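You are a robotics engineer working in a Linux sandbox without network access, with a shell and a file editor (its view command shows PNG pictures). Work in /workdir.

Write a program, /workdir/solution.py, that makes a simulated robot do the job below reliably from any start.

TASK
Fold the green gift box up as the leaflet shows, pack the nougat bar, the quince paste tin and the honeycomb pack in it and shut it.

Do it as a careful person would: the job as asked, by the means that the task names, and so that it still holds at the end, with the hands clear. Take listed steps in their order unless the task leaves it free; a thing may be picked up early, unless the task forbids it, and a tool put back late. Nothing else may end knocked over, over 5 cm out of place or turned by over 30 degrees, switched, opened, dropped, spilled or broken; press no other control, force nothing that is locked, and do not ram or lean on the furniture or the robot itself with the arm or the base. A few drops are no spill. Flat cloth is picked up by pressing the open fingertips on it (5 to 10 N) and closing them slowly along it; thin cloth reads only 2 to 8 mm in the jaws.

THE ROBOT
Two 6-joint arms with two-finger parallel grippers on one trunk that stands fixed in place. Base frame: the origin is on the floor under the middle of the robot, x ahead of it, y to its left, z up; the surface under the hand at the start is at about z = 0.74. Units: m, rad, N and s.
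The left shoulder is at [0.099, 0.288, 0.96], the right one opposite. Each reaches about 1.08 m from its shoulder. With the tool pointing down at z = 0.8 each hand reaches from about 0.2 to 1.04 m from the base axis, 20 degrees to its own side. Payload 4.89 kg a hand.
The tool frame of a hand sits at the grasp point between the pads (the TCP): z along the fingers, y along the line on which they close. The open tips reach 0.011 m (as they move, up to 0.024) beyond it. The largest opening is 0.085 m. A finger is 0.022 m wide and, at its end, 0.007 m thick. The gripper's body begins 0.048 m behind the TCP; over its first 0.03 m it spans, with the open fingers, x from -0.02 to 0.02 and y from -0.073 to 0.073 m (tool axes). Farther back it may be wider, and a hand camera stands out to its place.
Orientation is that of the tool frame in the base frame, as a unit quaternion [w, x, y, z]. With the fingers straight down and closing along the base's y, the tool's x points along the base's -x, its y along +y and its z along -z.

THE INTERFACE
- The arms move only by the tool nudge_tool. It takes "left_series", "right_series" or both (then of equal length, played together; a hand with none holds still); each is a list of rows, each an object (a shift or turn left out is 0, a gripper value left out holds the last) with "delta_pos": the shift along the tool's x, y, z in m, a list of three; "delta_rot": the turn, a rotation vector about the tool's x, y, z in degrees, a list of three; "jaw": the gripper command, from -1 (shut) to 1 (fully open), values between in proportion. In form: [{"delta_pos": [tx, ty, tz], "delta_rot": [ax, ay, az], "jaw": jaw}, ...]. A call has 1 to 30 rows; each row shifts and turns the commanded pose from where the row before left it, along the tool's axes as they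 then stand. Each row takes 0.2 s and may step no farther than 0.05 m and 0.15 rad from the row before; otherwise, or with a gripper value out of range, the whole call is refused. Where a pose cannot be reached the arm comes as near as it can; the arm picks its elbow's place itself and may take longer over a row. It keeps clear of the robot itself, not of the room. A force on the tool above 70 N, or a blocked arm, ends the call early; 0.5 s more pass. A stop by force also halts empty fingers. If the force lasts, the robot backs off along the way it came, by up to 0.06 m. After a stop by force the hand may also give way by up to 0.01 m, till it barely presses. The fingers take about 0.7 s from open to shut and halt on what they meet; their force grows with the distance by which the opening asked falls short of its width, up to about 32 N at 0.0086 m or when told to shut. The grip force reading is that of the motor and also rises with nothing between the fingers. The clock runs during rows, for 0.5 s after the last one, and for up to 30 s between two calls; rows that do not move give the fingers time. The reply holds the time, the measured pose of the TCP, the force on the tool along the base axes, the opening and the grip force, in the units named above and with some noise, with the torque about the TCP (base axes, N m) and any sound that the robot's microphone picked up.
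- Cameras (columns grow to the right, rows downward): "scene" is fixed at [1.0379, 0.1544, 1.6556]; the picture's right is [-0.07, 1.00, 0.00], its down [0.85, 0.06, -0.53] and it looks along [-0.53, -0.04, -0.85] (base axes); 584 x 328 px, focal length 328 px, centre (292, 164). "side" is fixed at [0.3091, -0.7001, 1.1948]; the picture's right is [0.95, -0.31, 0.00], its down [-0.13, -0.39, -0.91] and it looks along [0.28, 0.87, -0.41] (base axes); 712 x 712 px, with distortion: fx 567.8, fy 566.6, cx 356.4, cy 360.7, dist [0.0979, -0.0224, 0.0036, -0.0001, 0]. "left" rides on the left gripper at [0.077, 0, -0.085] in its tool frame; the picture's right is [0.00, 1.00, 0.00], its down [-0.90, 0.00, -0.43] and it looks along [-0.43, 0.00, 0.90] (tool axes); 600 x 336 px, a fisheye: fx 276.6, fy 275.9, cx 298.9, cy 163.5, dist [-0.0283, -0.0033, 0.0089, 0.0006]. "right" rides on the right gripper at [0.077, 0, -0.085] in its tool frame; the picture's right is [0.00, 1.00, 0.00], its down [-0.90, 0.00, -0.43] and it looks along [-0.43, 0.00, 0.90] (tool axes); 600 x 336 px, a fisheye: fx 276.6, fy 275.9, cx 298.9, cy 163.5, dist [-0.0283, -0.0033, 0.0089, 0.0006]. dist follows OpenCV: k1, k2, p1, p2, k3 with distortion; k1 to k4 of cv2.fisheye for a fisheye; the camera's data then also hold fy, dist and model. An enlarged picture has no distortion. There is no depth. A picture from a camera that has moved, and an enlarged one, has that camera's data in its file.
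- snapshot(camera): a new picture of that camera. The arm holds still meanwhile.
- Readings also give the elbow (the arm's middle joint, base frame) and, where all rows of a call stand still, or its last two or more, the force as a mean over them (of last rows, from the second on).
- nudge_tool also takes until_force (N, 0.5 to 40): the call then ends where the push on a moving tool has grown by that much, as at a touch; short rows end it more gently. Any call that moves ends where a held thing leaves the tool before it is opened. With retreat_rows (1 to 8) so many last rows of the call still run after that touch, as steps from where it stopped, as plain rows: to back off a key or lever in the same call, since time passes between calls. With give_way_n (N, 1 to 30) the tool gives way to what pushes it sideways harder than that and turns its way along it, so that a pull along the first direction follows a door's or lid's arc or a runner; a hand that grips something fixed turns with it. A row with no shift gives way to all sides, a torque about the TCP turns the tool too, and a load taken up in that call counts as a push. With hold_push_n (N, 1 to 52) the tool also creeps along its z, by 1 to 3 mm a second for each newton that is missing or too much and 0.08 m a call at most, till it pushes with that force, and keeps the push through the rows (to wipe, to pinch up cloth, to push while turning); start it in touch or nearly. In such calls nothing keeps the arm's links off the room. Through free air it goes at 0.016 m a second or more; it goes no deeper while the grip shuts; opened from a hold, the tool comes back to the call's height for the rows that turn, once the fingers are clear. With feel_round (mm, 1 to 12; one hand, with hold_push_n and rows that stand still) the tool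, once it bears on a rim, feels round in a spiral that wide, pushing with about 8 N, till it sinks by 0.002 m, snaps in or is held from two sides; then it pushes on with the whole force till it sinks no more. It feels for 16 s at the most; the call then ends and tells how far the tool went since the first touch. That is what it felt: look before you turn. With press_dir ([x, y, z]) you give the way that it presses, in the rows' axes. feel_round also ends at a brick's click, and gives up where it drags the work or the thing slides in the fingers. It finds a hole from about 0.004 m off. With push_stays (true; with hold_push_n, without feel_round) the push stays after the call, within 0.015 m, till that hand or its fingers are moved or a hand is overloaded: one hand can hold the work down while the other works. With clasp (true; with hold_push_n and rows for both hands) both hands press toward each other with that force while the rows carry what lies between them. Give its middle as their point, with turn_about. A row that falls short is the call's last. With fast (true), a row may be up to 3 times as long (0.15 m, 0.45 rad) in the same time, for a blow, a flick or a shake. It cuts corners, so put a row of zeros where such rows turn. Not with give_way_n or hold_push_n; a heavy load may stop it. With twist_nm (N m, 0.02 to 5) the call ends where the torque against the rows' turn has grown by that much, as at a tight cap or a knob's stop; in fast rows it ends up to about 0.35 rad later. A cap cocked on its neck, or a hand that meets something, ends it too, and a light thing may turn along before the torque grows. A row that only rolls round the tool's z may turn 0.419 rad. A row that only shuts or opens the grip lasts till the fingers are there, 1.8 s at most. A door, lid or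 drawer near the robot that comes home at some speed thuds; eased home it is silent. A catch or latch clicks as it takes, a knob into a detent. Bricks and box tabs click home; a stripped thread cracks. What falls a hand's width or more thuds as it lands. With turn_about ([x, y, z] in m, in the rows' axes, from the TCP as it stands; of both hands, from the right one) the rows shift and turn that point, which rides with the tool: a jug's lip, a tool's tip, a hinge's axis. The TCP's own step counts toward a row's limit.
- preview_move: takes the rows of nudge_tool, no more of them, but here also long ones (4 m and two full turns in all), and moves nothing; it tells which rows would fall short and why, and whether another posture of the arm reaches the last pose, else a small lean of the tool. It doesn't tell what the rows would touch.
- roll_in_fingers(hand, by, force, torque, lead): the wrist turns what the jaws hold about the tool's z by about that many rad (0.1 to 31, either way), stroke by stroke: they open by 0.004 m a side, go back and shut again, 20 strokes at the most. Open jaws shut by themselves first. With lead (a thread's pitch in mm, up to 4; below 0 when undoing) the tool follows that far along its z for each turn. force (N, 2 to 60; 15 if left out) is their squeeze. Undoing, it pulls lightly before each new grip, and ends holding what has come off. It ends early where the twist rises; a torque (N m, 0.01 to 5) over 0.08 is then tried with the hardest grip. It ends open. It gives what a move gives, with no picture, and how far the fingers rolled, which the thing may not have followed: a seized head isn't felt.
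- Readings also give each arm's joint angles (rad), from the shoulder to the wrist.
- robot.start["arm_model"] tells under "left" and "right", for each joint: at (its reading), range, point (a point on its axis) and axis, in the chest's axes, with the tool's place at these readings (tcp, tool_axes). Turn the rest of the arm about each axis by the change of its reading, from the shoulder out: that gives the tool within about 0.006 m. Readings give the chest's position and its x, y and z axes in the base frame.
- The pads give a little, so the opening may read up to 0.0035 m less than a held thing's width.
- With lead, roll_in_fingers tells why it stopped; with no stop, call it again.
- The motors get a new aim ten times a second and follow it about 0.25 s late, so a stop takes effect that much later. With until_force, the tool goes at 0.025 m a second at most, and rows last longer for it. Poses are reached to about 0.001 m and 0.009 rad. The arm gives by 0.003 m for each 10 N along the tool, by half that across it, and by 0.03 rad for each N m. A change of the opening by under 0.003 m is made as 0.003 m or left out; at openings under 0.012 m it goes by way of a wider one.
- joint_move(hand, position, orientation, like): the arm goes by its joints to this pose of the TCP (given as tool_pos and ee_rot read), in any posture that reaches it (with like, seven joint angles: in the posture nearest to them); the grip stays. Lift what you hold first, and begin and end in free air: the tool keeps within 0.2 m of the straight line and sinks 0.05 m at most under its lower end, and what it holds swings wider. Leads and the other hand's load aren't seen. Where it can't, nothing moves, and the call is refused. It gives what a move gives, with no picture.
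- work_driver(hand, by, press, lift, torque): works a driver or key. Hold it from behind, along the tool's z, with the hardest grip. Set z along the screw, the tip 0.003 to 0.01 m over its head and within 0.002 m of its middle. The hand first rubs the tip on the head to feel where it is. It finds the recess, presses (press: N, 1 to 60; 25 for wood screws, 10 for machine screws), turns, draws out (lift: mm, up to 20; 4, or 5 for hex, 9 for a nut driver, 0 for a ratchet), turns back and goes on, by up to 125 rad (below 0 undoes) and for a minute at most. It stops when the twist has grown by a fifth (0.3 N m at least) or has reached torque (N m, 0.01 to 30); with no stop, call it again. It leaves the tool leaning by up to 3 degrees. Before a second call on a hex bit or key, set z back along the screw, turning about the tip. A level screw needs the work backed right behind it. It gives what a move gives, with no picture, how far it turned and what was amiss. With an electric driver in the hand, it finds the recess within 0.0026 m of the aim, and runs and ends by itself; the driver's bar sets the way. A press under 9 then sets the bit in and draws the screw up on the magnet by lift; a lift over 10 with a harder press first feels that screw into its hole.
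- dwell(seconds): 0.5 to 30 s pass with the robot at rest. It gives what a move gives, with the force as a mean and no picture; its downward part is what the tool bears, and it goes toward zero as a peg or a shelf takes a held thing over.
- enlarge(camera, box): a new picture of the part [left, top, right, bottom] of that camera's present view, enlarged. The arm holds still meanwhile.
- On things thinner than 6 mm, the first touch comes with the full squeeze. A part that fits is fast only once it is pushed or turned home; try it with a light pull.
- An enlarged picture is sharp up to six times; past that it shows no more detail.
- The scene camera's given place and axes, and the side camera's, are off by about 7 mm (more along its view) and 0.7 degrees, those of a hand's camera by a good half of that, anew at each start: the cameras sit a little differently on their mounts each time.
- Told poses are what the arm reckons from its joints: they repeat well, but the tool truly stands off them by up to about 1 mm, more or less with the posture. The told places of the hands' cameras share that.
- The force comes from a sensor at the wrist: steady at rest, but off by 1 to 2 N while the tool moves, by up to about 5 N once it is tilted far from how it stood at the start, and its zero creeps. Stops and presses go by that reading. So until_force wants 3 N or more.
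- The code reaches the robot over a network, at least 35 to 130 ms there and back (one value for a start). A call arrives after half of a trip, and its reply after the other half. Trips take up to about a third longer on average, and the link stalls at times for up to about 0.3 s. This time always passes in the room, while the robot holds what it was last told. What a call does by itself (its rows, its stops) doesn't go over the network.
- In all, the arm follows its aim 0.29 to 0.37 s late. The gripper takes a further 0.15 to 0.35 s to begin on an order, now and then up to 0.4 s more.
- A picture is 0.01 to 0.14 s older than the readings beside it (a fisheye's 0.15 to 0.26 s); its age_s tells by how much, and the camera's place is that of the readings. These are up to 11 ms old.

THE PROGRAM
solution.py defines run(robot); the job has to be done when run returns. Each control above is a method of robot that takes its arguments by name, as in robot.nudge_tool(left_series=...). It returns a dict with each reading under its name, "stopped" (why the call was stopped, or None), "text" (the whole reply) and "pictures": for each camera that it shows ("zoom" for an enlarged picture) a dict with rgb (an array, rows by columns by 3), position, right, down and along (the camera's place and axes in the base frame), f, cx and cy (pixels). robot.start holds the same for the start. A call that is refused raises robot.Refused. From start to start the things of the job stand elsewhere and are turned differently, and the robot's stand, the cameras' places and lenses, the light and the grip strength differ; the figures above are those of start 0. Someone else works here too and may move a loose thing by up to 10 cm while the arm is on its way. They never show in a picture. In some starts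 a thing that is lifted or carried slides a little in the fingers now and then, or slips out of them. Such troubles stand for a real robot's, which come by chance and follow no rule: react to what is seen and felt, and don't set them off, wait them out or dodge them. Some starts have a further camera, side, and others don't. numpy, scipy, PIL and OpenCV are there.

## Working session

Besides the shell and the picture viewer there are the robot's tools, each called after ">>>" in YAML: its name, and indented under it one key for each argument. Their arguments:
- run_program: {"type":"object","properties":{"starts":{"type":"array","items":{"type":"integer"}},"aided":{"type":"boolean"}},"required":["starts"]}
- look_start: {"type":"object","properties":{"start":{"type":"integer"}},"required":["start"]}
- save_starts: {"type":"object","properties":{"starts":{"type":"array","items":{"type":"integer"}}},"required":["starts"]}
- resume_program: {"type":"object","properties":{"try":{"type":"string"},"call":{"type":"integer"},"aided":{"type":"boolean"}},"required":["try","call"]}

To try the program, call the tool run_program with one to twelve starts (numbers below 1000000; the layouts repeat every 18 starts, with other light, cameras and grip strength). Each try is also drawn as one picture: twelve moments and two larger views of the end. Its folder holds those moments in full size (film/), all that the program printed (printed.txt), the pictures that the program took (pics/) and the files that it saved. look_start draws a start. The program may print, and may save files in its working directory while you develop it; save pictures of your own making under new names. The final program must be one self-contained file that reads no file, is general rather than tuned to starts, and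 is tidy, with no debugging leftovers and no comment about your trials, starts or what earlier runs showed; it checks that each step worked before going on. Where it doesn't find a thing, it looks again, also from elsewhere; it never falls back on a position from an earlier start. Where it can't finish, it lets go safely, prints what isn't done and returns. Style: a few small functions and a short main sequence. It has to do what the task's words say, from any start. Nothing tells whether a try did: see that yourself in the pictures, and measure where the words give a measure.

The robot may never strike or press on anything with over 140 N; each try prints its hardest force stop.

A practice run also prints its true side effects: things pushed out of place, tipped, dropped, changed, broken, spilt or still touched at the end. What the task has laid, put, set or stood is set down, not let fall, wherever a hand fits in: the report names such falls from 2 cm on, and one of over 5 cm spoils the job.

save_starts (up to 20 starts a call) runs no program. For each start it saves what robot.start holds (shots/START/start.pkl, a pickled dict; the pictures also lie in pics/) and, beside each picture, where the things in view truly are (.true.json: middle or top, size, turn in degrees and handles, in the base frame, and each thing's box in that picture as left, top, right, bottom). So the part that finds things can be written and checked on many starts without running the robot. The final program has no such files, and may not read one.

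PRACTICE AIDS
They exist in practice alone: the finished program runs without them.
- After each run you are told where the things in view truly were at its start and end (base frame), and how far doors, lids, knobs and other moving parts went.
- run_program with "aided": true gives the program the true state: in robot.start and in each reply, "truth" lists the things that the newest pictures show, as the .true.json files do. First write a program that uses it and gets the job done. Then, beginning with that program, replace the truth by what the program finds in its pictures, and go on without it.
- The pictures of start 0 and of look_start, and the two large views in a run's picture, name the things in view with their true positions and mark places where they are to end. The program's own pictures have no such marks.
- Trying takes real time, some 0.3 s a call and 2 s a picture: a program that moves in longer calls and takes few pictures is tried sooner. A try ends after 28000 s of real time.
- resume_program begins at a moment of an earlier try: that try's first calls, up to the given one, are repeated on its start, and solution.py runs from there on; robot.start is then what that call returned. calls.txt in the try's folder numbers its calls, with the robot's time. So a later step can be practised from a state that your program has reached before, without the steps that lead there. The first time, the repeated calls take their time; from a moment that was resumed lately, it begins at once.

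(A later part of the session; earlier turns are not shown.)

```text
truly, parts that move: green gift box right lid wing turns from 90 (shut) to 0 (open) degrees: 0 at the start, 0 to 0 on the way, 0 at the end; green gift box lid turns from 90 (shut) to 0 (open) degrees: 0 at the start, 0 to 0 on the way, -0 at the end; green gift box right back ear turns from 90 (shut) to 0 (open) degrees: 0 at the start, 0 to 0 on the way, 0 at the end; green gift box tuck flap turns from 90 (shut) to 0 (open) degrees: -0 at the start, -0 to -0 on the way, -0 at the end; green gift box right front ear turns from 90 (shut) to 0 (open) degrees: -0 at the start, -0 to -0 on the way, 0 at the end; green gift box right inner wall turns from 90 (shut) to 0 (open) degrees: -0 at the start, -0 to -0 on the way, -0 at the end; green gift box back wall turns from 90 (shut) to 0 (open) degrees: -0 at the start, -0 to -0 on the way, -0 at the end; green gift box right wall top turns from 90 (shut) to 0 (open) degrees: -0 at the start, -0 to 0.1 on the way, 0 at the end
3 49.7]
   . locate at [734.6   7.5] -90.8 error [-0.5  0.6] 0.2 
[81s] caged |  | [0.734, 0.007, 0.742] 269.0 0 L [0.5 0.3 0.3] R [-0.8 -1.2  2.6]
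   . fit 6/11 [6. 0.]
[90s] OFF left[ 478.8 -136.4  -31.5]t: 89.6
left_tool_pos: [0.915, 0.0937, 1.0114]
left_ee_rot: [0.058, 0.712, 0.698, 0.057]
left_force: [0.1, 0.0, -0.1]
left_torque: [0.02, 0.03, -0.01]
left_width: 0.0
left_gripper_force: 22.4
left_joint angles: [0.227, 1.218, 0.0, 0.019, 1.398, 1.606, -1.367]
left_elbow: [0.4471, 0.3228, 1.1059]
lef |  | [0.649, 0.0, 0.742] -40.0 0 L [ 0.1  0.  -0.1] R [0.4 0.4 0.2] left hand out of reach, approached as far as the arm can: row 4 (row 4: joint 3 at its end (1 is at the shoulder); short by 0
[90s] OFF right[108.5 149.7   0.7]t: 89.6
left_tool_pos: [0.915, 0.0937, 1.0114]
left_ee_rot: [0.058, 0.712, 0.698, 0.057]
left_force: [0.1, 0.0, -0.1]
left_torque: [0.02, 0.03, -0.01]
left_width: 0.0
left_gripper_force: 22.4
left_joint angles: [0.227, 1.218, 0.0, 0.019, 1.398, 1.606, -1.367]
left_elbow: [0.4471, 0.3228, 1.1059]
lef |  | [0.649, 0.0, 0.742] -40.0 0 L [ 0.1  0.  -0.1] R [0.4 0.4 0.2]
   . fit 151/165 [93.3 57.7]
   . locate at [649.6   0. ] -39.4 error [0.4 0.4] 0.6 
   . fit 138/170 [91.5 46.5]
   . locate at [649.6  -0. ] -39.4 error [0.5 0.4] 0.6 
[100s] caged |  | [0.649, 0.0, 0.742] -40.0 0 L [-0.1  0.4  0.1] R [ 0.2 -0.3  0. ]
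   . fit 163/180 [107.5  55.5]
   . locate at [649.4  -1.3] -28.9 error [ 0.5 -0.1] 0.1 
   . fit 151/166 [93.5 57.5]
   . locate at [649.7  -1.3] -28.8 error [0.8 0.1] 0.2 
[110s] caged | LFE=1 | [0.649, -0.001, 0.742] -29.0 0 L [0.3 0.4 0.2] R [ 1.2 -1.8  2.9]
   . fit 5/10 [3.6 1.4]
   . fit 140/153 [71.4 68.6]
   . locate at [651.2  -0.4] -11.4 error [1.1 0.8] 0.6 
   . fit 142/164 [73.4 68.6]
   . locate at [651.2  -0.3] -11.4 error [1.1 1. ] 0.6 
[128s] caged |  | [0.65, -0.001, 0.742] -12.0 0 L [-0.1  0.3  0.2] R [ 0.7 -0.2  0.3]
[129s] slid |  | [0.651, 0.0, 0.742] 0.0 0 L [0.  0.4 0. ] R [-1.4 -1.5  3.3]
Traceback (most recent call last):
  File "solution.py", line 1022, in run
    box = place_blank(arms, box, goal)
  File "solution.py", line 796, in place_blank
    raise Trouble("the flat box could not be slid to the table's edge")
<run_path>.Trouble: the flat box could not be slid to the table's edge

start 14: the program ran to its end; ended at 412 s after 221 calls; force stops 0; side effects: none; picture: runs/016_start14/film.png
truly, at the start (base frame, m): green gift box middle [0.674, 0.151, 0.741], turned -61.0 degrees; nougat bar middle [0.855, -0.246, 0.749], turned 42.0 degrees; green gift box inside top [0.678, 0.153, 0.743], turned -61.0 degrees; quince paste tin middle [0.643, 0.565, 0.749], turned 91.0 degrees; honeycomb pack middle [0.8, 0.513, 0.749], turned -162.0 degrees; green gift box left inner wall middle [0.57, 0.336, 0.741], turned to 0.0 degrees (shut 90.0, open 0.0); green gift box left wall top middle [0.587, 0.305, 0.741], turned to 0.0 degrees (shut 90.0, open 0.0); green gift box left outer wall middle [0.605, 0.274, 0.741], turned to 0.0 degrees (shut 90.0, open 0.0); green gift box right front ear middle [0.655, -0.014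, 0.741], turned to -0.0 degrees (shut 90.0, open 0.0); green gift box left back ear middle [0.693, 0.317, 0.741], turned to 0.0 degrees (shut 90.0, open 0.0); green gift box left front ear middle [0.523, 0.221, 0.741], turned to -0.0 degrees (shut 90.0, open 0.0); green gift box front wall middle [0.588, 0.103, 0.741], turned to 0.0 degrees (shut 90.0, open 0.0); green gift box left lid wing middle [0.787, 0.354, 0.741], turned to 0.0 degrees (shut 90.0, open 0.0); green gift box right outer wall middle [0.744, 0.028, 0.741], turned to 0.0 degrees (shut 90.0, open 0.0); green gift box right wall top middle [0.761, -0.003, 0.741], turned to 0.0 degrees (shut 90.0, open 0.0); green gift box right inner wall middle [0.778, -0.034, 0.741], turned to 0.0 degrees (shut 90.0, open 0.0)
truly, at the end (base frame, m): green gift box middle [0.604, -0.006, 0.741], turned -88.0 degrees; nougat bar middle [0.601, -0.01, 0.752], turned 92.0 degrees; green gift box inside top [0.608, -0.006, 0.743], turned -88.0 degrees; quince paste tin middle [0.601, -0.007, 0.77], turned 93.0 degrees; honeycomb pack middle [0.601, -0.003, 0.788], turned 93.0 degrees; green gift box left wall top middle [0.6, 0.099, 0.807], turned to 80.5 degrees (shut 90.0, open 0.0); green gift box right wall top middle [0.609, -0.111, 0.807], turned to 85.5 degrees (shut 90.0, open 0.0); green gift box right front ear middle [0.572, -0.113, 0.773], turned to 89.6 degrees (shut 90.0, open 0.0); green gift box left front ear middle [0.563, 0.097, 0.773], turned to 89.6 degrees (shut 90.0, open 0.0); green gift box left outer wall middle [0.6, 0.102, 0.774], turned to 89.6 degrees (shut 90.0, open 0.0); green gift box right outer wall middle [0.609, -0.114, 0.774], turned to 89.6 degrees (shut 90.0, open 0.0);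 green gift box left lid wing middle [0.599, 0.091, 0.781], turned to 89.0 degrees (shut 90.0, open 0.0); green gift box right lid wing middle [0.607, -0.103, 0.781], turned to 89.0 degrees (shut 90.0, open 0.0); green gift box left inner wall middle [0.6, 0.095, 0.776], turned to 98.8 degrees (shut 90.0, open 0.0); green gift box right inner wall middle [0.608, -0.107, 0.775], turned to 93.9 degrees (shut 90.0, open 0.0); green gift box left back ear middle [0.636, 0.1, 0.772], turned to 89.6 degrees (shut 90.0, open 0.0)
truly, parts that move: green gift box left inner wall turns from 90 (shut) to 0 (open) degrees: 0 at the start, -0.1 to 133.1 on the way, 98.8 at the end; green gift box left wall top turns from 90 (shut) to 0 (open) degrees: 0 at the start, -0.1 to 81.8 on the way, 80.5 at the end; green gift box left outer wall turns from 90 (shut) to 0 (open) degrees: 0 at the start, 0 to 90.5 on the way, 89.6 at the end; green gift box right front ear turns from 90 (shut) to 0 (open) degrees: -0 at the start, -59.6 to 151.6 on the way, 89.6 at the end; green gift box left back ear turns from 90 (shut) to 0 (open) degrees: 0 at the start, -38.6 to 151.6 on the way, 89.6 at the end; green gift box left front ear turns from 90 (shut) to 0 (open) degrees: -0 at the start, -59.6 to 153 on the way, 89.6 at the end; green gift box front wall turns from 90 (shut) to 0 (open) degrees: 0 at the start, 0 to 155.4 on the way, 89.2 at the end; green gift box left lid wing turns from 90 (shut) to 0 (open) degrees: 0 at the start, 0 to 96.1 on the way, 89 at the end
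RIW=94 ROW=90 RWT=86 | [0.605, -0.005, 0.741] 1.0 0 L [ 0.2  0.3 -0.6] R [-0.2 -0.6 -0.7]
[337s] set down | BW=89 FW=89 LBE=90 LFE=90 LIW=99 LOW=90 LWT=81 RIW=94 ROW=90 RWT=86 | [0.605, -0.005, 0.741] 1.0 0 L [-0.3  0.4  1.4] R [ 0.2 -0.6  0. ]
   . packed (array([-0.7, -0.2, 39. ]), np.float64(-90.0))
   . fit 150/181 [112.  38.]
   . locate at [606.2  -5.5] 1.1 error [ 1.2 -0.6] 0.1 
[352s] pinned | BW=89 FW=89 LBE=90 LFE=90 LIW=99 LOW=90 LWT=81 | [0.605, -0.005, 0.741] 1.0 0 L [-3.4  1.8 16.7] R [-0.3 -1.   0.1]
[356s] tuck pinched 3.2 | BW=89 FW=89 LBE=90 LFE=90 LIW=99 LOW=90 LWT=81 lid=-2 | [0.605, -0.005, 0.741] 1.0 0 L [-3.3  1.4 16.8] R [-0.4 -0.7 -0.1]
[362s] tuck bent | BW=87 FW=89 LBE=90 LFE=90 LIW=99 LOW=90 LWT=81 lid=-6 TF=95 | [0.608, -0.005, 0.741] 2.0 0 L [-0.3  1.  16.3] R [-1.3 -1.1  1.8]
[368s] released | LBE=90 LFE=90 LIW=99 LOW=90 LWT=81 lid=-1 ROW=90 RWT=86 TF=53 | [0.608, -0.005, 0.741] 2.0 0 L [2.1 0.8 0.5] R [ 1.  -1.7  0.3]
[374s] wings pinched 2.7 2.7 | LBE=90 LIW=99 LOW=90 LWT=81 lid=-1 RBE=90 RIW=94 ROW=90 RWT=86 | [0.608, -0.004, 0.741] 1.0 0 L [1.9 0.8 1.7] R [ 1.  -0.4 -0.7]
[377s] wings folded | LBE=90 LIW=99 LLW=94 LOW=90 LWT=81 lid=-2 RBE=90 RIW=94 RLW=97 RWT=86 TF=53 | [0.608, -0.007, 0.742] 3.0 0 L [-0.3 -0.6 -1.3] R [ 0.3 -0.4  1.2]
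[379s] wings in | LBE=90 LFE=90 LIW=99 LLW=94 LOW=90 LWT=80 RFE=90 RIW=94 RLW=96 ROW=90 RWT=86 | [0.611, -0.006, 0.742] 2.0 0 L [ 1.3 -3.4  4.4] R [-1.4 -0.2  0.5]
[387s] on lid | FW=90 LBE=90 LFE=90 LIW=99 LLW=96 LOW=90 LWT=80 lid=37 RLW=87 RWT=86 TF=53 | [0.608, -0.005, 0.741] 1.0 0 L [-1.2 -0.2  4.1] R [ 0.  -0.2  0.1]
[394s] pinned | BW=91 LBE=90 LFE=90 LIW=99 LLW=87 LOW=90 LWT=80 lid=34 RLW=86 RWT=86 TF=56 | [0.604, -0.006, 0.741] 2.0 0 L [-2.3  3.2 16. ] R [ 0.9 -0.2 -0.1]
[399s] tuck in | FW=90 LBE=90 LFE=90 LIW=99 LLW=89 LOW=90 LWT=80 lid=70 RLW=89 RWT=86 TF=114 | [0.604, -0.006, 0.741] 2.0 0 L [-1.5  2.  16. ] R [-1.2 -0.8  4.1]
[400s] upright | FW=89 LBE=90 LFE=90 LIW=99 LLW=89 LOW=90 LWT=80 lid=73 RFE=90 RLW=89 TF=102 | [0.604, -0.006, 0.741] 2.0 0 L [-2.   1.8 16.1] R [ 1.5 -1.   2.6]
[403s] pressed | FW=89 LBE=90 LFE=90 LIW=99 LLW=89 LOW=90 LWT=80 lid=90 RFE=90 RLW=89 TF=90 | [0.604, -0.006, 0.741] 2.0 0 L [-1.7  1.8 15.8] R [ 0.2 -1.2  3.1]
[408s] shut | FW=89 LBE=90 LFE=90 LIW=99 LLW=89 LOW=90 LWT=80 lid=90 RFE=90 RWT=86 TF=90 | [0.604, -0.006, 0.741] 2.0 0 L [0.5 0.5 0.6] R [ 0.1 -0.5 -0.5]
   . fit 150/187 [112.  38.]
   . locate at [605.3  -6.9] 2.2 error [ 1.3 -1. ] 0.2

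start 5: the program crashed; ended at 373 s after 211 calls; force stops 2, the hardest at 70 N; side effects: none; picture: runs/016_start5/film.png
truly, at the start (base frame, m): green gift box middle [0.571, -0.029, 0.741], turned -144.0 degrees; nougat bar middle [0.657, -0.437, 0.749], turned 35.0 degrees; green gift box inside top [0.573, -0.033, 0.743], turned -144.0 degrees; quince paste tin middle [0.531, 0.194, 0.749], turned -77.0 degrees; honeycomb pack middle [0.659, 0.296, 0.749], turned 4.0 degrees; green gift box tuck flap middle [0.743, -0.263, 0.741], turned to -0.0 degrees (shut 90.0, open 0.0); green gift box left front ear middle [0.622, 0.129, 0.741], turned to -0.0 degrees (shut 90.0, open 0.0); green gift box lid middle [0.687, -0.188, 0.741], turned to 0.0 degrees (shut 90.0, open 0.0); green gift box right lid wing middle [0.59, -0.261, 0.741], turned to 0.0 degrees (shut 90.0, open 0.0); green gift box front wall middle [0.513, 0.05, 0.741], turned to 0.0 degrees (shut 90.0, open 0.0); green gift box left outer wall middle [0.685, 0.054, 0.741], turned to 0.0 degrees (shut 90.0, open 0.0); green gift box left wall top middle [0.714, 0.075, 0.741], turned to 0.0 degrees (shut 90.0, open 0.0); green gift box left inner wall middle [0.742, 0.096, 0.741], turned to 0.0 degrees (shut 90.0, open 0.0); green gift box left lid wing middle [0.786, -0.117, 0.741], turned to 0.0 degrees (shut 90.0, open 0.0); green gift box back wall middle [0.63, -0.109, 0.741], turned to -0.0 degrees (shut 90.0, open 0.0); green gift box right back ear middle [0.52, -0.188, 0.741], turned to 0.0 degrees (shut 90.0, open 0.0)
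truly, at the end (base frame, m): green gift box middle [0.588, -0.016, 0.741], turned -106.0 degrees; nougat bar middle [0.648, -0.44, 0.749], turned 0.0 degrees; green gift box inside top [0.592, -0.017, 0.743], turned -106.0 degrees; quince paste tin middle [0.501, 0.44, 0.749], turned 0.0 degrees; honeycomb pack middle [0.649, 0.44, 0.749], turned 0.0 degrees; green gift box left front ear middle [0.581, 0.103, 0.774], turned to 75.2 degrees (shut 90.0, open 0.0); green gift box left inner wall middle [0.633, 0.145, 0.796], turned to 57.6 degrees (shut 90.0, open 0.0); green gift box left outer wall middle [0.626, 0.119, 0.751], turned to 16.8 degrees (shut 90.0, open 0.0); green gift box left back ear middle [0.653, 0.078, 0.773], turned to 85.0 degrees (shut 90.0, open 0.0); green gift box left wall top middle [0.635, 0.151, 0.763], turned to 29.8 degrees (shut 90.0, open 0.0); green gift box left lid wing middle [0.687, 0.082, 0.873], turned to 0.1 degrees (shut 90.0, open 0.0); green gift box front wall middle [0.523, 0.002, 0.774], turned to 88.0 degrees (shut 90.0, open 0.0); green gift box back wall middle [0.653, -0.034, 0.774], turned to 88.9 degrees (shut 90.0, open 0.0); green gift box lid middle [0.655, -0.034, 0.871], turned to 0.0 degrees (shut 90.0, open 0.0); green gift box tuck flap middle [0.656, -0.035, 0.965], turned to 0.1 degrees (shut 90.0, open 0.0); green gift box right lid wing middle [0.622, -0.151, 0.873], turned to 0.0 degrees (shut 90.0, open 0.0)
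truly, parts that move: green gift box tuck flap turns from 90 (shut) to 0 (open) degrees: -0 at the start, -0 to 0.1 on the way, 0.1 at the end; green gift box left front ear turns from 90 (shut) to 0 (open) degrees: -0 at the start, -62.4 to 152.6 on the way, 75.2 at the end; green gift box lid turns from 90 (shut) to 0 (open) degrees: 0 at the start, -0.1 to 1.7 on the way, 0 at the end; green gift box right lid wing turns from 90 (shut) to 0 (open) degrees: 0 at the start, 0 to 0 on the way, 0 at the end; green gift box front wall turns from 90 (shut) to 0 (open) degrees: 0 at the start, 0 to 156.3 on the way, 88 at the end; green gift box left outer wall turns from 90 (shut) to 0 (open) degrees: 0 at the start, 0 to 90.5 on the way, 16.8 at the end; green gift box left wall top turns from 90 (shut) to 0 (open) degrees: 0 at the start, -0.6 to 69.8 on the way, 29.8 at the end; green gift box left inner wall turns from 90 (shut) to 0 (open) degrees: 0 at the start, 0 to 133.7 on the way, 57.6 at the end
W=90 RWT=90 | [0.503, -0.008, 0.741] 1.0 0 L [ 0.4 -0.2 -0.6] R [-3.7 -7.8 22.5]
   . felt at [502.   -6.3] 0.6 error [-1.   1.7] -0.4 
[308s] pass 1 | BW=88 FW=88 LBE=90 LFE=90 LIW=71 LOW=90 LWT=16 RFE=90 RIW=90 ROW=90 RWT=90 | [0.504, -0.008, 0.741] 1.0 0 L [0.  1.  3.1] R [-3.2 -6.3 23. ]
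[315s] upright | BW=88 FW=88 LFE=90 LIW=46 LOW=90 LWT=8 RBE=90 RFE=90 RIW=90 ROW=90 RWT=90 | [0.504, -0.008, 0.741] 1.0 0 L [-0.1  2.1  0.2] R [-3.3 -6.1 23. ]
[322s] pinched 10.8 | BW=88 FW=88 LBE=90 LFE=90 LIW=125 LOW=90 LWT=51 RFE=90 RIW=90 ROW=90 RWT=90 | [0.503, -0.004, 0.741] 0.0 0 L [ 1.2 -1.2  4. ] R [-4.  -1.1 22.5]
[326s] foot | BW=88 FW=88 LBE=90 LFE=90 LIW=121 LOW=90 LWT=58 lid=1 RFE=90 RIW=90 | [0.505, -0.004, 0.741] 1.0 0 L [0.3 2.1 0.5] R [-0.9 -4.4 15.2]
[331s] top 38 z 72.2 | BW=88 FW=88 LBE=90 LFE=90 LIW=108 LOW=90 LWT=70 lid=1 RFE=90 RIW=90 | [0.505, -0.004, 0.741] 1.0 0 L [-5.1 -1.5 26.2] R [ 0.2 -3.7 14.7]
[334s] top 52 z 72.0 | BW=88 FW=88 LBE=90 LFE=90 LIW=108 LOW=90 LWT=70 lid=1 RFE=90 RIW=90 | [0.505, -0.004, 0.741] 1.0 0 L [-10.4  -0.1  38.9] R [ 1.2 -3.3 14. ]
[336s] off | BW=88 FW=88 LIW=74 LWT=37 lid=1 RBE=90 RFE=90 RIW=90 ROW=90 RWT=90 | [0.501, 0.034, 0.741] -3.0 0 L [-0.5  1.2 -0.3] R [0.8 0.6 1.1]
   . fit 90/97 [90.  0.]
   . fit 147/147 [112.  35.]
   . locate at [501.5  37. ] -2.5 error [0.3 3. ] 0.5 
[349s] wall pinched 6.1 | LBE=85 LFE=86 LIW=62 LOW=3 LWT=29 RFE=90 RIW=90 ROW=90 RWT=90 | [0.487, -0.034, 0.741] -7.0 0 L [-0.9  1.  -0.5] R [-0.  -0.   0.6]
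   . fit 84/95 [47. 37.]
   . locate at [606.6 -12. ] -9.0 error [ 1.5 58. ] -0.0 FALLBACK
[360s] wall pinched 6.8 | BW=88 FW=88 LBE=85 LFE=88 LIW=57 LOW=17 LWT=30 RIW=90 | [0.596, -0.069, 0.741] -9.0 0 L [-0.8  0.9  0.1] R [0.1 0.1 0.2]
   . fit 13/32 [7. 6.]
   . locate at [599.5 -14.7] -2.3 error [10.4  5.3] 13.7 FALLBACK
[370s] wall pinched 7.6 | BW=89 FW=88 LBE=85 LFE=88 LIW=58 LOW=17 LWT=30 RIW=90 | [0.588, -0.017, 0.741] -16.0 0 L [0.2 1.3 0.2] R [0.5 0.2 0.2]
Traceback (most recent call last):
  File "solution.py", line 1024, in run
    box = move_box(arms, box, Frame(max(goal.origin[0], 620), 0, TABLE))
  File "solution.py", line 818, in move_box
    raise Trouble("the box could not be slid into place")
<run_path>.Trouble: the box could not be slid into place

start 6: the program crashed; ended at 121 s after 92 calls; force stops 1, the hardest at 70 N; side effects: gift box is still touched; gift box front is still touched; picture: runs/016_start6/film.png
truly, at the start (base frame, m): green gift box middle [0.728, 0.005, 0.741], turned -137.0 degrees; nougat bar middle [0.728, -0.385, 0.749], turned 92.0 degrees; green gift box inside top [0.73, 0.002, 0.743], turned -137.0 degrees; quince paste tin middle [0.648, 0.363, 0.749], turned 123.0 degrees; honeycomb pack middle [0.759, 0.329, 0.749], turned 2.0 degrees; green gift box right inner wall middle [0.572, -0.14, 0.741], turned to 0.0 degrees (shut 90.0, open 0.0); green gift box right wall top middle [0.598, -0.116, 0.741], turned to 0.0 degrees (shut 90.0, open 0.0); green gift box right outer wall middle [0.624, -0.091, 0.741], turned to 0.0 degrees (shut 90.0, open 0.0); green gift box right front ear middle [0.562, -0.016, 0.741], turned to -0.0 degrees (shut 90.0, open 0.0); green gift box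 right back ear middle [0.695, -0.159, 0.741], turned to 0.0 degrees (shut 90.0, open 0.0); green gift box right lid wing middle [0.773, -0.223, 0.741], turned to 0.0 degrees (shut 90.0, open 0.0); green gift box front wall middle [0.661, 0.077, 0.741], turned to 0.0 degrees (shut 90.0, open 0.0); green gift box back wall middle [0.795, -0.068, 0.741], turned to -0.0 degrees (shut 90.0, open 0.0); green gift box left front ear middle [0.76, 0.168, 0.741], turned to -0.0 degrees (shut 90.0, open 0.0); green gift box lid middle [0.861, -0.139, 0.741], turned to 0.0 degrees (shut 90.0, open 0.0)
truly, at the end (base frame, m): green gift box middle [0.658, -0.002, 0.741], turned -88.0 degrees; nougat bar middle [0.678, -0.44, 0.749], turned -180.0 degrees; green gift box inside top [0.662, -0.002, 0.743], turned -88.0 degrees; quince paste tin middle [0.651, 0.44, 0.749], turned -180.0 degrees; honeycomb pack middle [0.8, 0.44, 0.749], turned 0.0 degrees; green gift box front wall middle [0.616, -0.004, 0.763], turned to 139.4 degrees (shut 90.0, open 0.0); green gift box back wall middle [0.755, 0.001, 0.754], turned to 23.5 degrees (shut 90.0, open 0.0); green gift box left outer wall middle [0.654, 0.139, 0.742], turned to 0.5 degrees (shut 90.0, open 0.0); green gift box right front ear middle [0.615, -0.138, 0.766], turned to -11.9 degrees (shut 90.0, open 0.0); green gift box left back ear middle [0.749, 0.135, 0.754], turned to 0.0 degrees (shut 90.0, open 0.0); green gift box left front ear middle [0.607, 0.13, 0.767], turned to -11.9 degrees (shut 90.0, open 0.0); green gift box right outer wall middle [0.662, -0.143, 0.742], turned to 0.3 degrees (shut 90.0, open 0.0); green gift box left wall top middle [0.653, 0.174, 0.742], turned to -0.0 degrees (shut 90.0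, open 0.0); green gift box right wall top middle [0.663, -0.179, 0.742], turned to 0.0 degrees (shut 90.0, open 0.0); green gift box left inner wall middle [0.652, 0.21, 0.742], turned to -0.0 degrees (shut 90.0, open 0.0); green gift box lid middle [0.844, 0.003, 0.793], turned to -0.1 degrees (shut 90.0, open 0.0)
truly, parts that move: green gift box right inner wall turns from 90 (shut) to 0 (open) degrees: 0 at the start, 0 to 0 on the way, 0 at the end; green gift box right wall top turns from 90 (shut) to 0 (open) degrees: 0 at the start, 0 to 0 on the way, 0 at the end; green gift box right outer wall turns from 90 (shut) to 0 (open) degrees: 0 at the start, 0 to 0.4 on the way, 0.3 at the end; green gift box right front ear turns from 90 (shut) to 0 (open) degrees: -0 at the start, -12.2 to -0 on the way, -11.9 at the end; green gift box right back ear turns from 90 (shut) to 0 (open) degrees: 0 at the start, 0 to 0 on the way, 0 at the end; green gift box right lid wing turns from 90 (shut) to 0 (open) degrees: 0 at the start, 0 to 0 on the way, 0 at the end; green gift box front wall turns from 90 (shut) to 0 (open) degrees: 0 at the start, -0.1 to 139.4 on the way, 139.4 at the end; green gift box back wall turns from 90 (shut) to 0 (open) degrees: -0 at the start, -0 to 66.2 on the way, 23.5 at the end
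47.0 0 L [0.2 0.  0.2] R [ 0.4 -0.4  0.1]
   . good quince paste tin error [-0.   0.2] -0.1
[44s] taken 54.7 18.9 |  | [0.728, 0.005, 0.741] -47.0 0 L [ 0.3 -0.5 -0.4] R [ 0.2 -0.7 -0.2]
[46s] carried 54.7 True |  | [0.728, 0.005, 0.741] -47.0 0 L [-0.2 -0.1 -1.1] R [ 0.2 -0.1 -0.1]
[49s] set down |  | [0.728, 0.005, 0.741] -47.0 0 L [ 0.2  0.3 -0.4] R [ 0.4 -0.4  0.1]
   . good honeycomb pack error [0.8 0.7] -0.2
[60s] taken 54.7 6.1 |  | [0.728, 0.005, 0.741] -47.0 0 L [0.2 0.1 0.6] R [ 0.5 -0.5  0.2]
[62s] carried 54.7 True |  | [0.728, 0.005, 0.741] -47.0 0 L [-0.2 -0.2 -0.7] R [ 0.5 -0.6 -0.1]
[64s] set down |  | [0.728, 0.005, 0.741] -47.0 0 L [-0.3  0.1  0.3] R [ 0.4 -0.2  0.1]
   . fit 165/183 [115.1  49.9]
   . locate at [727.5   5.2] -46.8 error [-0.5 -0.2] 0.2 
[74s] caged |  | [0.728, 0.005, 0.741] -47.0 0 L [ 0.1 -0.1 -0.4] R [ 0.1 -0.2  0. ]
[77s] slid |  | [0.664, 0.014, 0.742] -18.0 0 L [3.9 0.9 8.2] R [-2.9 -1.   8.2]
   . fit 6/14 [2.6 3.4]
   . fit 110/139 [67.8 42.2]
   . locate at [663.2  14.3] -16.8 error [0.1 0.4] 0.2 
   . fit 132/147 [76.8 55.2]
   . locate at [663.3  14.5] -16.9 error [0.1 0.5] 0.1 
[95s] caged |  | [0.663, 0.014, 0.742] -17.0 0 L [0.2 0.4 0.2] R [ 0.9 -1.7  3. ]
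[97s] slid |  | [0.652, 0.0, 0.742] 0.0 0 L [ 0.1  0.2 -0.3] R [-1.5 -1.8  3.4]
   . fit 145/179 [97.6 47.4]
   . locate at [651.4   1. ] 0.1 error [-0.6 -0. ] 0.1 
[110s] lifted | BW=66 FW=5 | [0.693, 0.0, 0.803] 0.0 66 L [-2.4  2.4 17.9] R [-1.8  0.7 -0.5]
[116s] held | BW=24 FW=1 | [0.652, 0.0, 0.741] 0.0 0 L [-7.   6.4 24.2] R [-0.5  1.1  0.5]
Traceback (most recent call last):
  File "solution.py", line 1023, in run
    box = fold_box(arms, box)
  File "solution.py", line 992, in fold_box
    raise_front_wall(arms, box)
    ~~~~~~~~~~~~~~~~^^^^^^^^^^^
  File "solution.py", line 523, in raise_front_wall
    arms.go({RIGHT: [pusher(a) for a in np.linspace(0, 164, 14)]}, step=16)
    ~~~~~~~^^^^^^^^^^^^^^^^^^^^^^^^^^^^^^^^^^^^^^^^^^^^^^^^^^^^^^^^^^^^^^^^
  File "solution.py", line 166, in go
    raise Trouble(f"a move was stopped: {stopped}")
<run_path>.Trouble: a move was stopped: stopped in row 14 (left hand): the force on the tool passed its limit at 70 N (the readings are from after the stop); the commanded pose is now the measured one

start 11: the program ran to its end; ended at 458 s after 243 calls; force stops 0; side effects: none; picture: runs/016_start11/film.png
truly, at the start (base frame, m): green gift box middle [0.626, -0.046, 0.741], turned -93.0 degrees; nougat bar middle [0.827, -0.458, 0.749], turned 80.0 degrees; green gift box inside top [0.63, -0.046, 0.743], turned -93.0 degrees; quince paste tin middle [0.624, 0.261, 0.749], turned -112.0 degrees; honeycomb pack middle [0.767, 0.214, 0.749], turned -3.0 degrees; green gift box left inner wall middle [0.636, 0.166, 0.741], turned to 0.0 degrees (shut 90.0, open 0.0); green gift box left wall top middle [0.635, 0.131, 0.741], turned to 0.0 degrees (shut 90.0, open 0.0); green gift box left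 outer wall middle [0.633, 0.095, 0.741], turned to 0.0 degrees (shut 90.0, open 0.0); green gift box right inner wall middle [0.616, -0.258, 0.741], turned to 0.0 degrees (shut 90.0, open 0.0); green gift box left front ear middle [0.535, 0.093, 0.741], turned to -0.0 degrees (shut 90.0, open 0.0); green gift box right wall top middle [0.618, -0.223, 0.741], turned to 0.0 degrees (shut 90.0, open 0.0); green gift box left back ear middle [0.73, 0.084, 0.741], turned to 0.0 degrees (shut 90.0, open 0.0); green gift box right front ear middle [0.522, -0.176, 0.741], turned to -0.0 degrees (shut 90.0, open 0.0); green gift box right outer wall middle [0.619, -0.187, 0.741], turned to 0.0 degrees (shut 90.0, open 0.0); green gift box right back ear middle [0.717, -0.185, 0.741], turned to 0.0 degrees (shut 90.0, open 0.0); green gift box left lid wing middle [0.83, 0.066, 0.741], turned to 0.0 degrees (shut 90.0, open 0.0)
truly, at the end (base frame, m): green gift box middle [0.606, -0.003, 0.741], turned -89.0 degrees; nougat bar middle [0.603, -0.005, 0.752], turned 91.0 degrees; green gift box inside top [0.61, -0.002, 0.743], turned -89.0 degrees; quince paste tin middle [0.603, 0.002, 0.77], turned 91.0 degrees; honeycomb pack middle [0.603, 0.002, 0.788], turned -89.0 degrees; green gift box left wall top middle [0.604, 0.103, 0.807], turned to 80.2 degrees (shut 90.0, open 0.0); green gift box right wall top middle [0.607, -0.108, 0.807], turned to 89.9 degrees (shut 90.0, open 0.0); green gift box right front ear middle [0.57, -0.108, 0.773], turned to 89.6 degrees (shut 90.0, open 0.0); green gift box left front ear middle [0.567, 0.102, 0.773], turned to 89.6 degrees (shut 90.0, open 0.0); green gift box left outer wall middle [0.604, 0.106, 0.774], turned to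 89.7 degrees (shut 90.0, open 0.0); green gift box right outer wall middle [0.607, -0.111, 0.774], turned to 89.6 degrees (shut 90.0, open 0.0); green gift box left lid wing middle [0.603, 0.095, 0.781], turned to 89.1 degrees (shut 90.0, open 0.0); green gift box left inner wall middle [0.604, 0.099, 0.776], turned to 99.1 degrees (shut 90.0, open 0.0); green gift box right lid wing middle [0.607, -0.1, 0.781], turned to 89.0 degrees (shut 90.0, open 0.0); green gift box right inner wall middle [0.607, -0.104, 0.774], turned to 89.6 degrees (shut 90.0, open 0.0); green gift box left back ear middle [0.64, 0.103, 0.772], turned to 89.6 degrees (shut 90.0, open 0.0)
truly, parts that move: green gift box left inner wall turns from 90 (shut) to 0 (open) degrees: 0 at the start, 0 to 133.9 on the way, 99.1 at the end; green gift box left wall top turns from 90 (shut) to 0 (open) degrees: 0 at the start, -0.3 to 80.8 on the way, 80.2 at the end; green gift box left outer wall turns from 90 (shut) to 0 (open) degrees: 0 at the start, 0 to 90.5 on the way, 89.7 at the end; green gift box right inner wall turns from 90 (shut) to 0 (open) degrees: 0 at the start, 0 to 128.9 on the way, 89.6 at the end; green gift box left front ear turns from 90 (shut) to 0 (open) degrees: -0 at the start, -62.7 to 151.6 on the way, 89.6 at the end; green gift box right wall top turns from 90 (shut) to 0 (open) degrees: 0 at the start, -0.4 to 90.8 on the way, 89.9 at the end; green gift box left back ear turns from 90 (shut) to 0 (open) degrees: 0 at the start, -40 to 151.2 on the way, 89.6 at the end; green gift box right front ear turns from 90 (shut) to 0 (open) degrees: -0 at the start, -62.7 to 152.7 on the way, 89.6 at the end
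 | [0.606, -0.002, 0.741] 0.0 0 L [-0.5 -0.2 -0.5] R [-0.3  0.5  0.2]
[380s] set down | BW=89 FW=89 LBE=90 LFE=90 LIW=99 LOW=90 LWT=80 RIW=89 ROW=90 RWT=90 | [0.606, -0.002, 0.741] 0.0 0 L [-0.4 -0.3  0.9] R [-0.3  0.3 -0.1]
   . packed (array([-0.2, -0.5, 39. ]), np.float64(-91.08092415332796))
   . fit 150/188 [112.  38.]
   . locate at [607.2  -3. ] -0.2 error [ 1.2 -1. ] -0.2 
[396s] pinned | BW=89 FW=89 LBE=90 LFE=90 LIW=99 LOW=90 LWT=80 | [0.606, -0.002, 0.741] 0.0 0 L [-4.1  0.3 17.3] R [-0.4  0.2 -0.2]
[400s] tuck pinched 2.8 | BW=89 FW=89 LBE=90 LFE=90 LIW=99 LOW=90 LWT=80 lid=-2 TF=1 | [0.606, -0.002, 0.741] 0.0 0 L [-4.2  0.6 17.8] R [-0.8  0.9 -0.3]
[407s] tuck bent | BW=87 FW=89 LBE=90 LFE=90 LIW=99 LOW=90 LWT=80 lid=-5 TF=94 | [0.609, -0.002, 0.741] 1.0 0 L [-1.6  0.  17. ] R [-2.8 -0.4  4.2]
[413s] released | LBE=90 LFE=90 LIW=99 LOW=90 LWT=80 lid=-1 ROW=90 RWT=90 TF=52 | [0.609, -0.002, 0.741] 1.0 0 L [-0.2 -0.4  1.1] R [-0.8  2.3  1.7]
[418s] wings pinched 2.8 2.8 | LBE=90 LIW=99 LOW=90 LWT=80 lid=-1 RBE=90 RIW=89 ROW=90 RWT=90 | [0.609, -0.001, 0.742] 0.0 0 L [-0.9  0.3  1.5] R [-1.1 -1.  -0.8]
[421s] wings folded | LBE=90 LIW=99 LLW=94 LOW=90 LWT=80 lid=-2 RIW=89 RLW=97 ROW=90 RWT=90 TF=52 | [0.61, -0.004, 0.742] 1.0 0 L [ 0.3  1.6 -1.5] R [-0.3  1.2  1.2]
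[424s] wings in | LBE=90 LFE=90 LIW=99 LLW=94 LOW=90 LWT=80 RFE=90 RIW=89 RLW=96 ROW=90 RWT=90 | [0.611, -0.004, 0.742] 1.0 0 L [3.2 0.2 3.3] R [-1.   3.6  2.2]
[432s] on lid | FW=90 LBE=90 LFE=90 LIW=99 LLW=96 LOW=90 LWT=80 lid=36 RLW=87 RWT=90 TF=52 | [0.609, -0.002, 0.741] 0.0 0 L [-1.   2.6  3. ] R [-1.  -0.8 -0.3]
[440s] pinned | BW=91 LBE=90 LFE=90 LIW=99 LLW=87 LOW=90 LWT=80 lid=34 RLW=86 RWT=90 TF=56 | [0.606, -0.003, 0.741] 1.0 0 L [-4.2  1.4 16. ] R [ 0.8 -0.6  0.2]
[444s] tuck in | FW=90 LBE=90 LFE=90 LIW=99 LLW=89 LOW=90 LWT=80 lid=71 RLW=89 RWT=90 TF=113 | [0.606, -0.003, 0.741] 1.0 0 L [-4.3  0.9 16.7] R [0.2 1.1 4.3]
[446s] upright | FW=89 LBE=90 LFE=90 LIW=99 LLW=89 LOW=90 LWT=80 lid=73 RFE=90 RLW=89 TF=102 | [0.606, -0.003, 0.741] 1.0 0 L [-4.6  0.6 17.4] R [1.9 0.8 2.5]
[449s] pressed | FW=89 LBE=90 LFE=90 LIW=99 LLW=89 LOW=90 LWT=80 lid=90 RFE=90 RWT=90 TF=90 | [0.606, -0.003, 0.741] 1.0 0 L [-4.2  0.4 16.5] R [-0.3  0.   2.6]
[454s] shut | FW=89 LBE=90 LFE=90 LIW=99 LLW=89 LOW=90 LWT=80 lid=90 RFE=90 RWT=90 TF=90 | [0.606, -0.003, 0.741] 1.0 0 L [-0.7 -0.   0.4] R [-0.4  0.4 -0.6]
   . fit 150/188 [112.  38.]
   . locate at [606.9  -3.5] 1.0 error [ 0.9 -0.5] -0.0
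```

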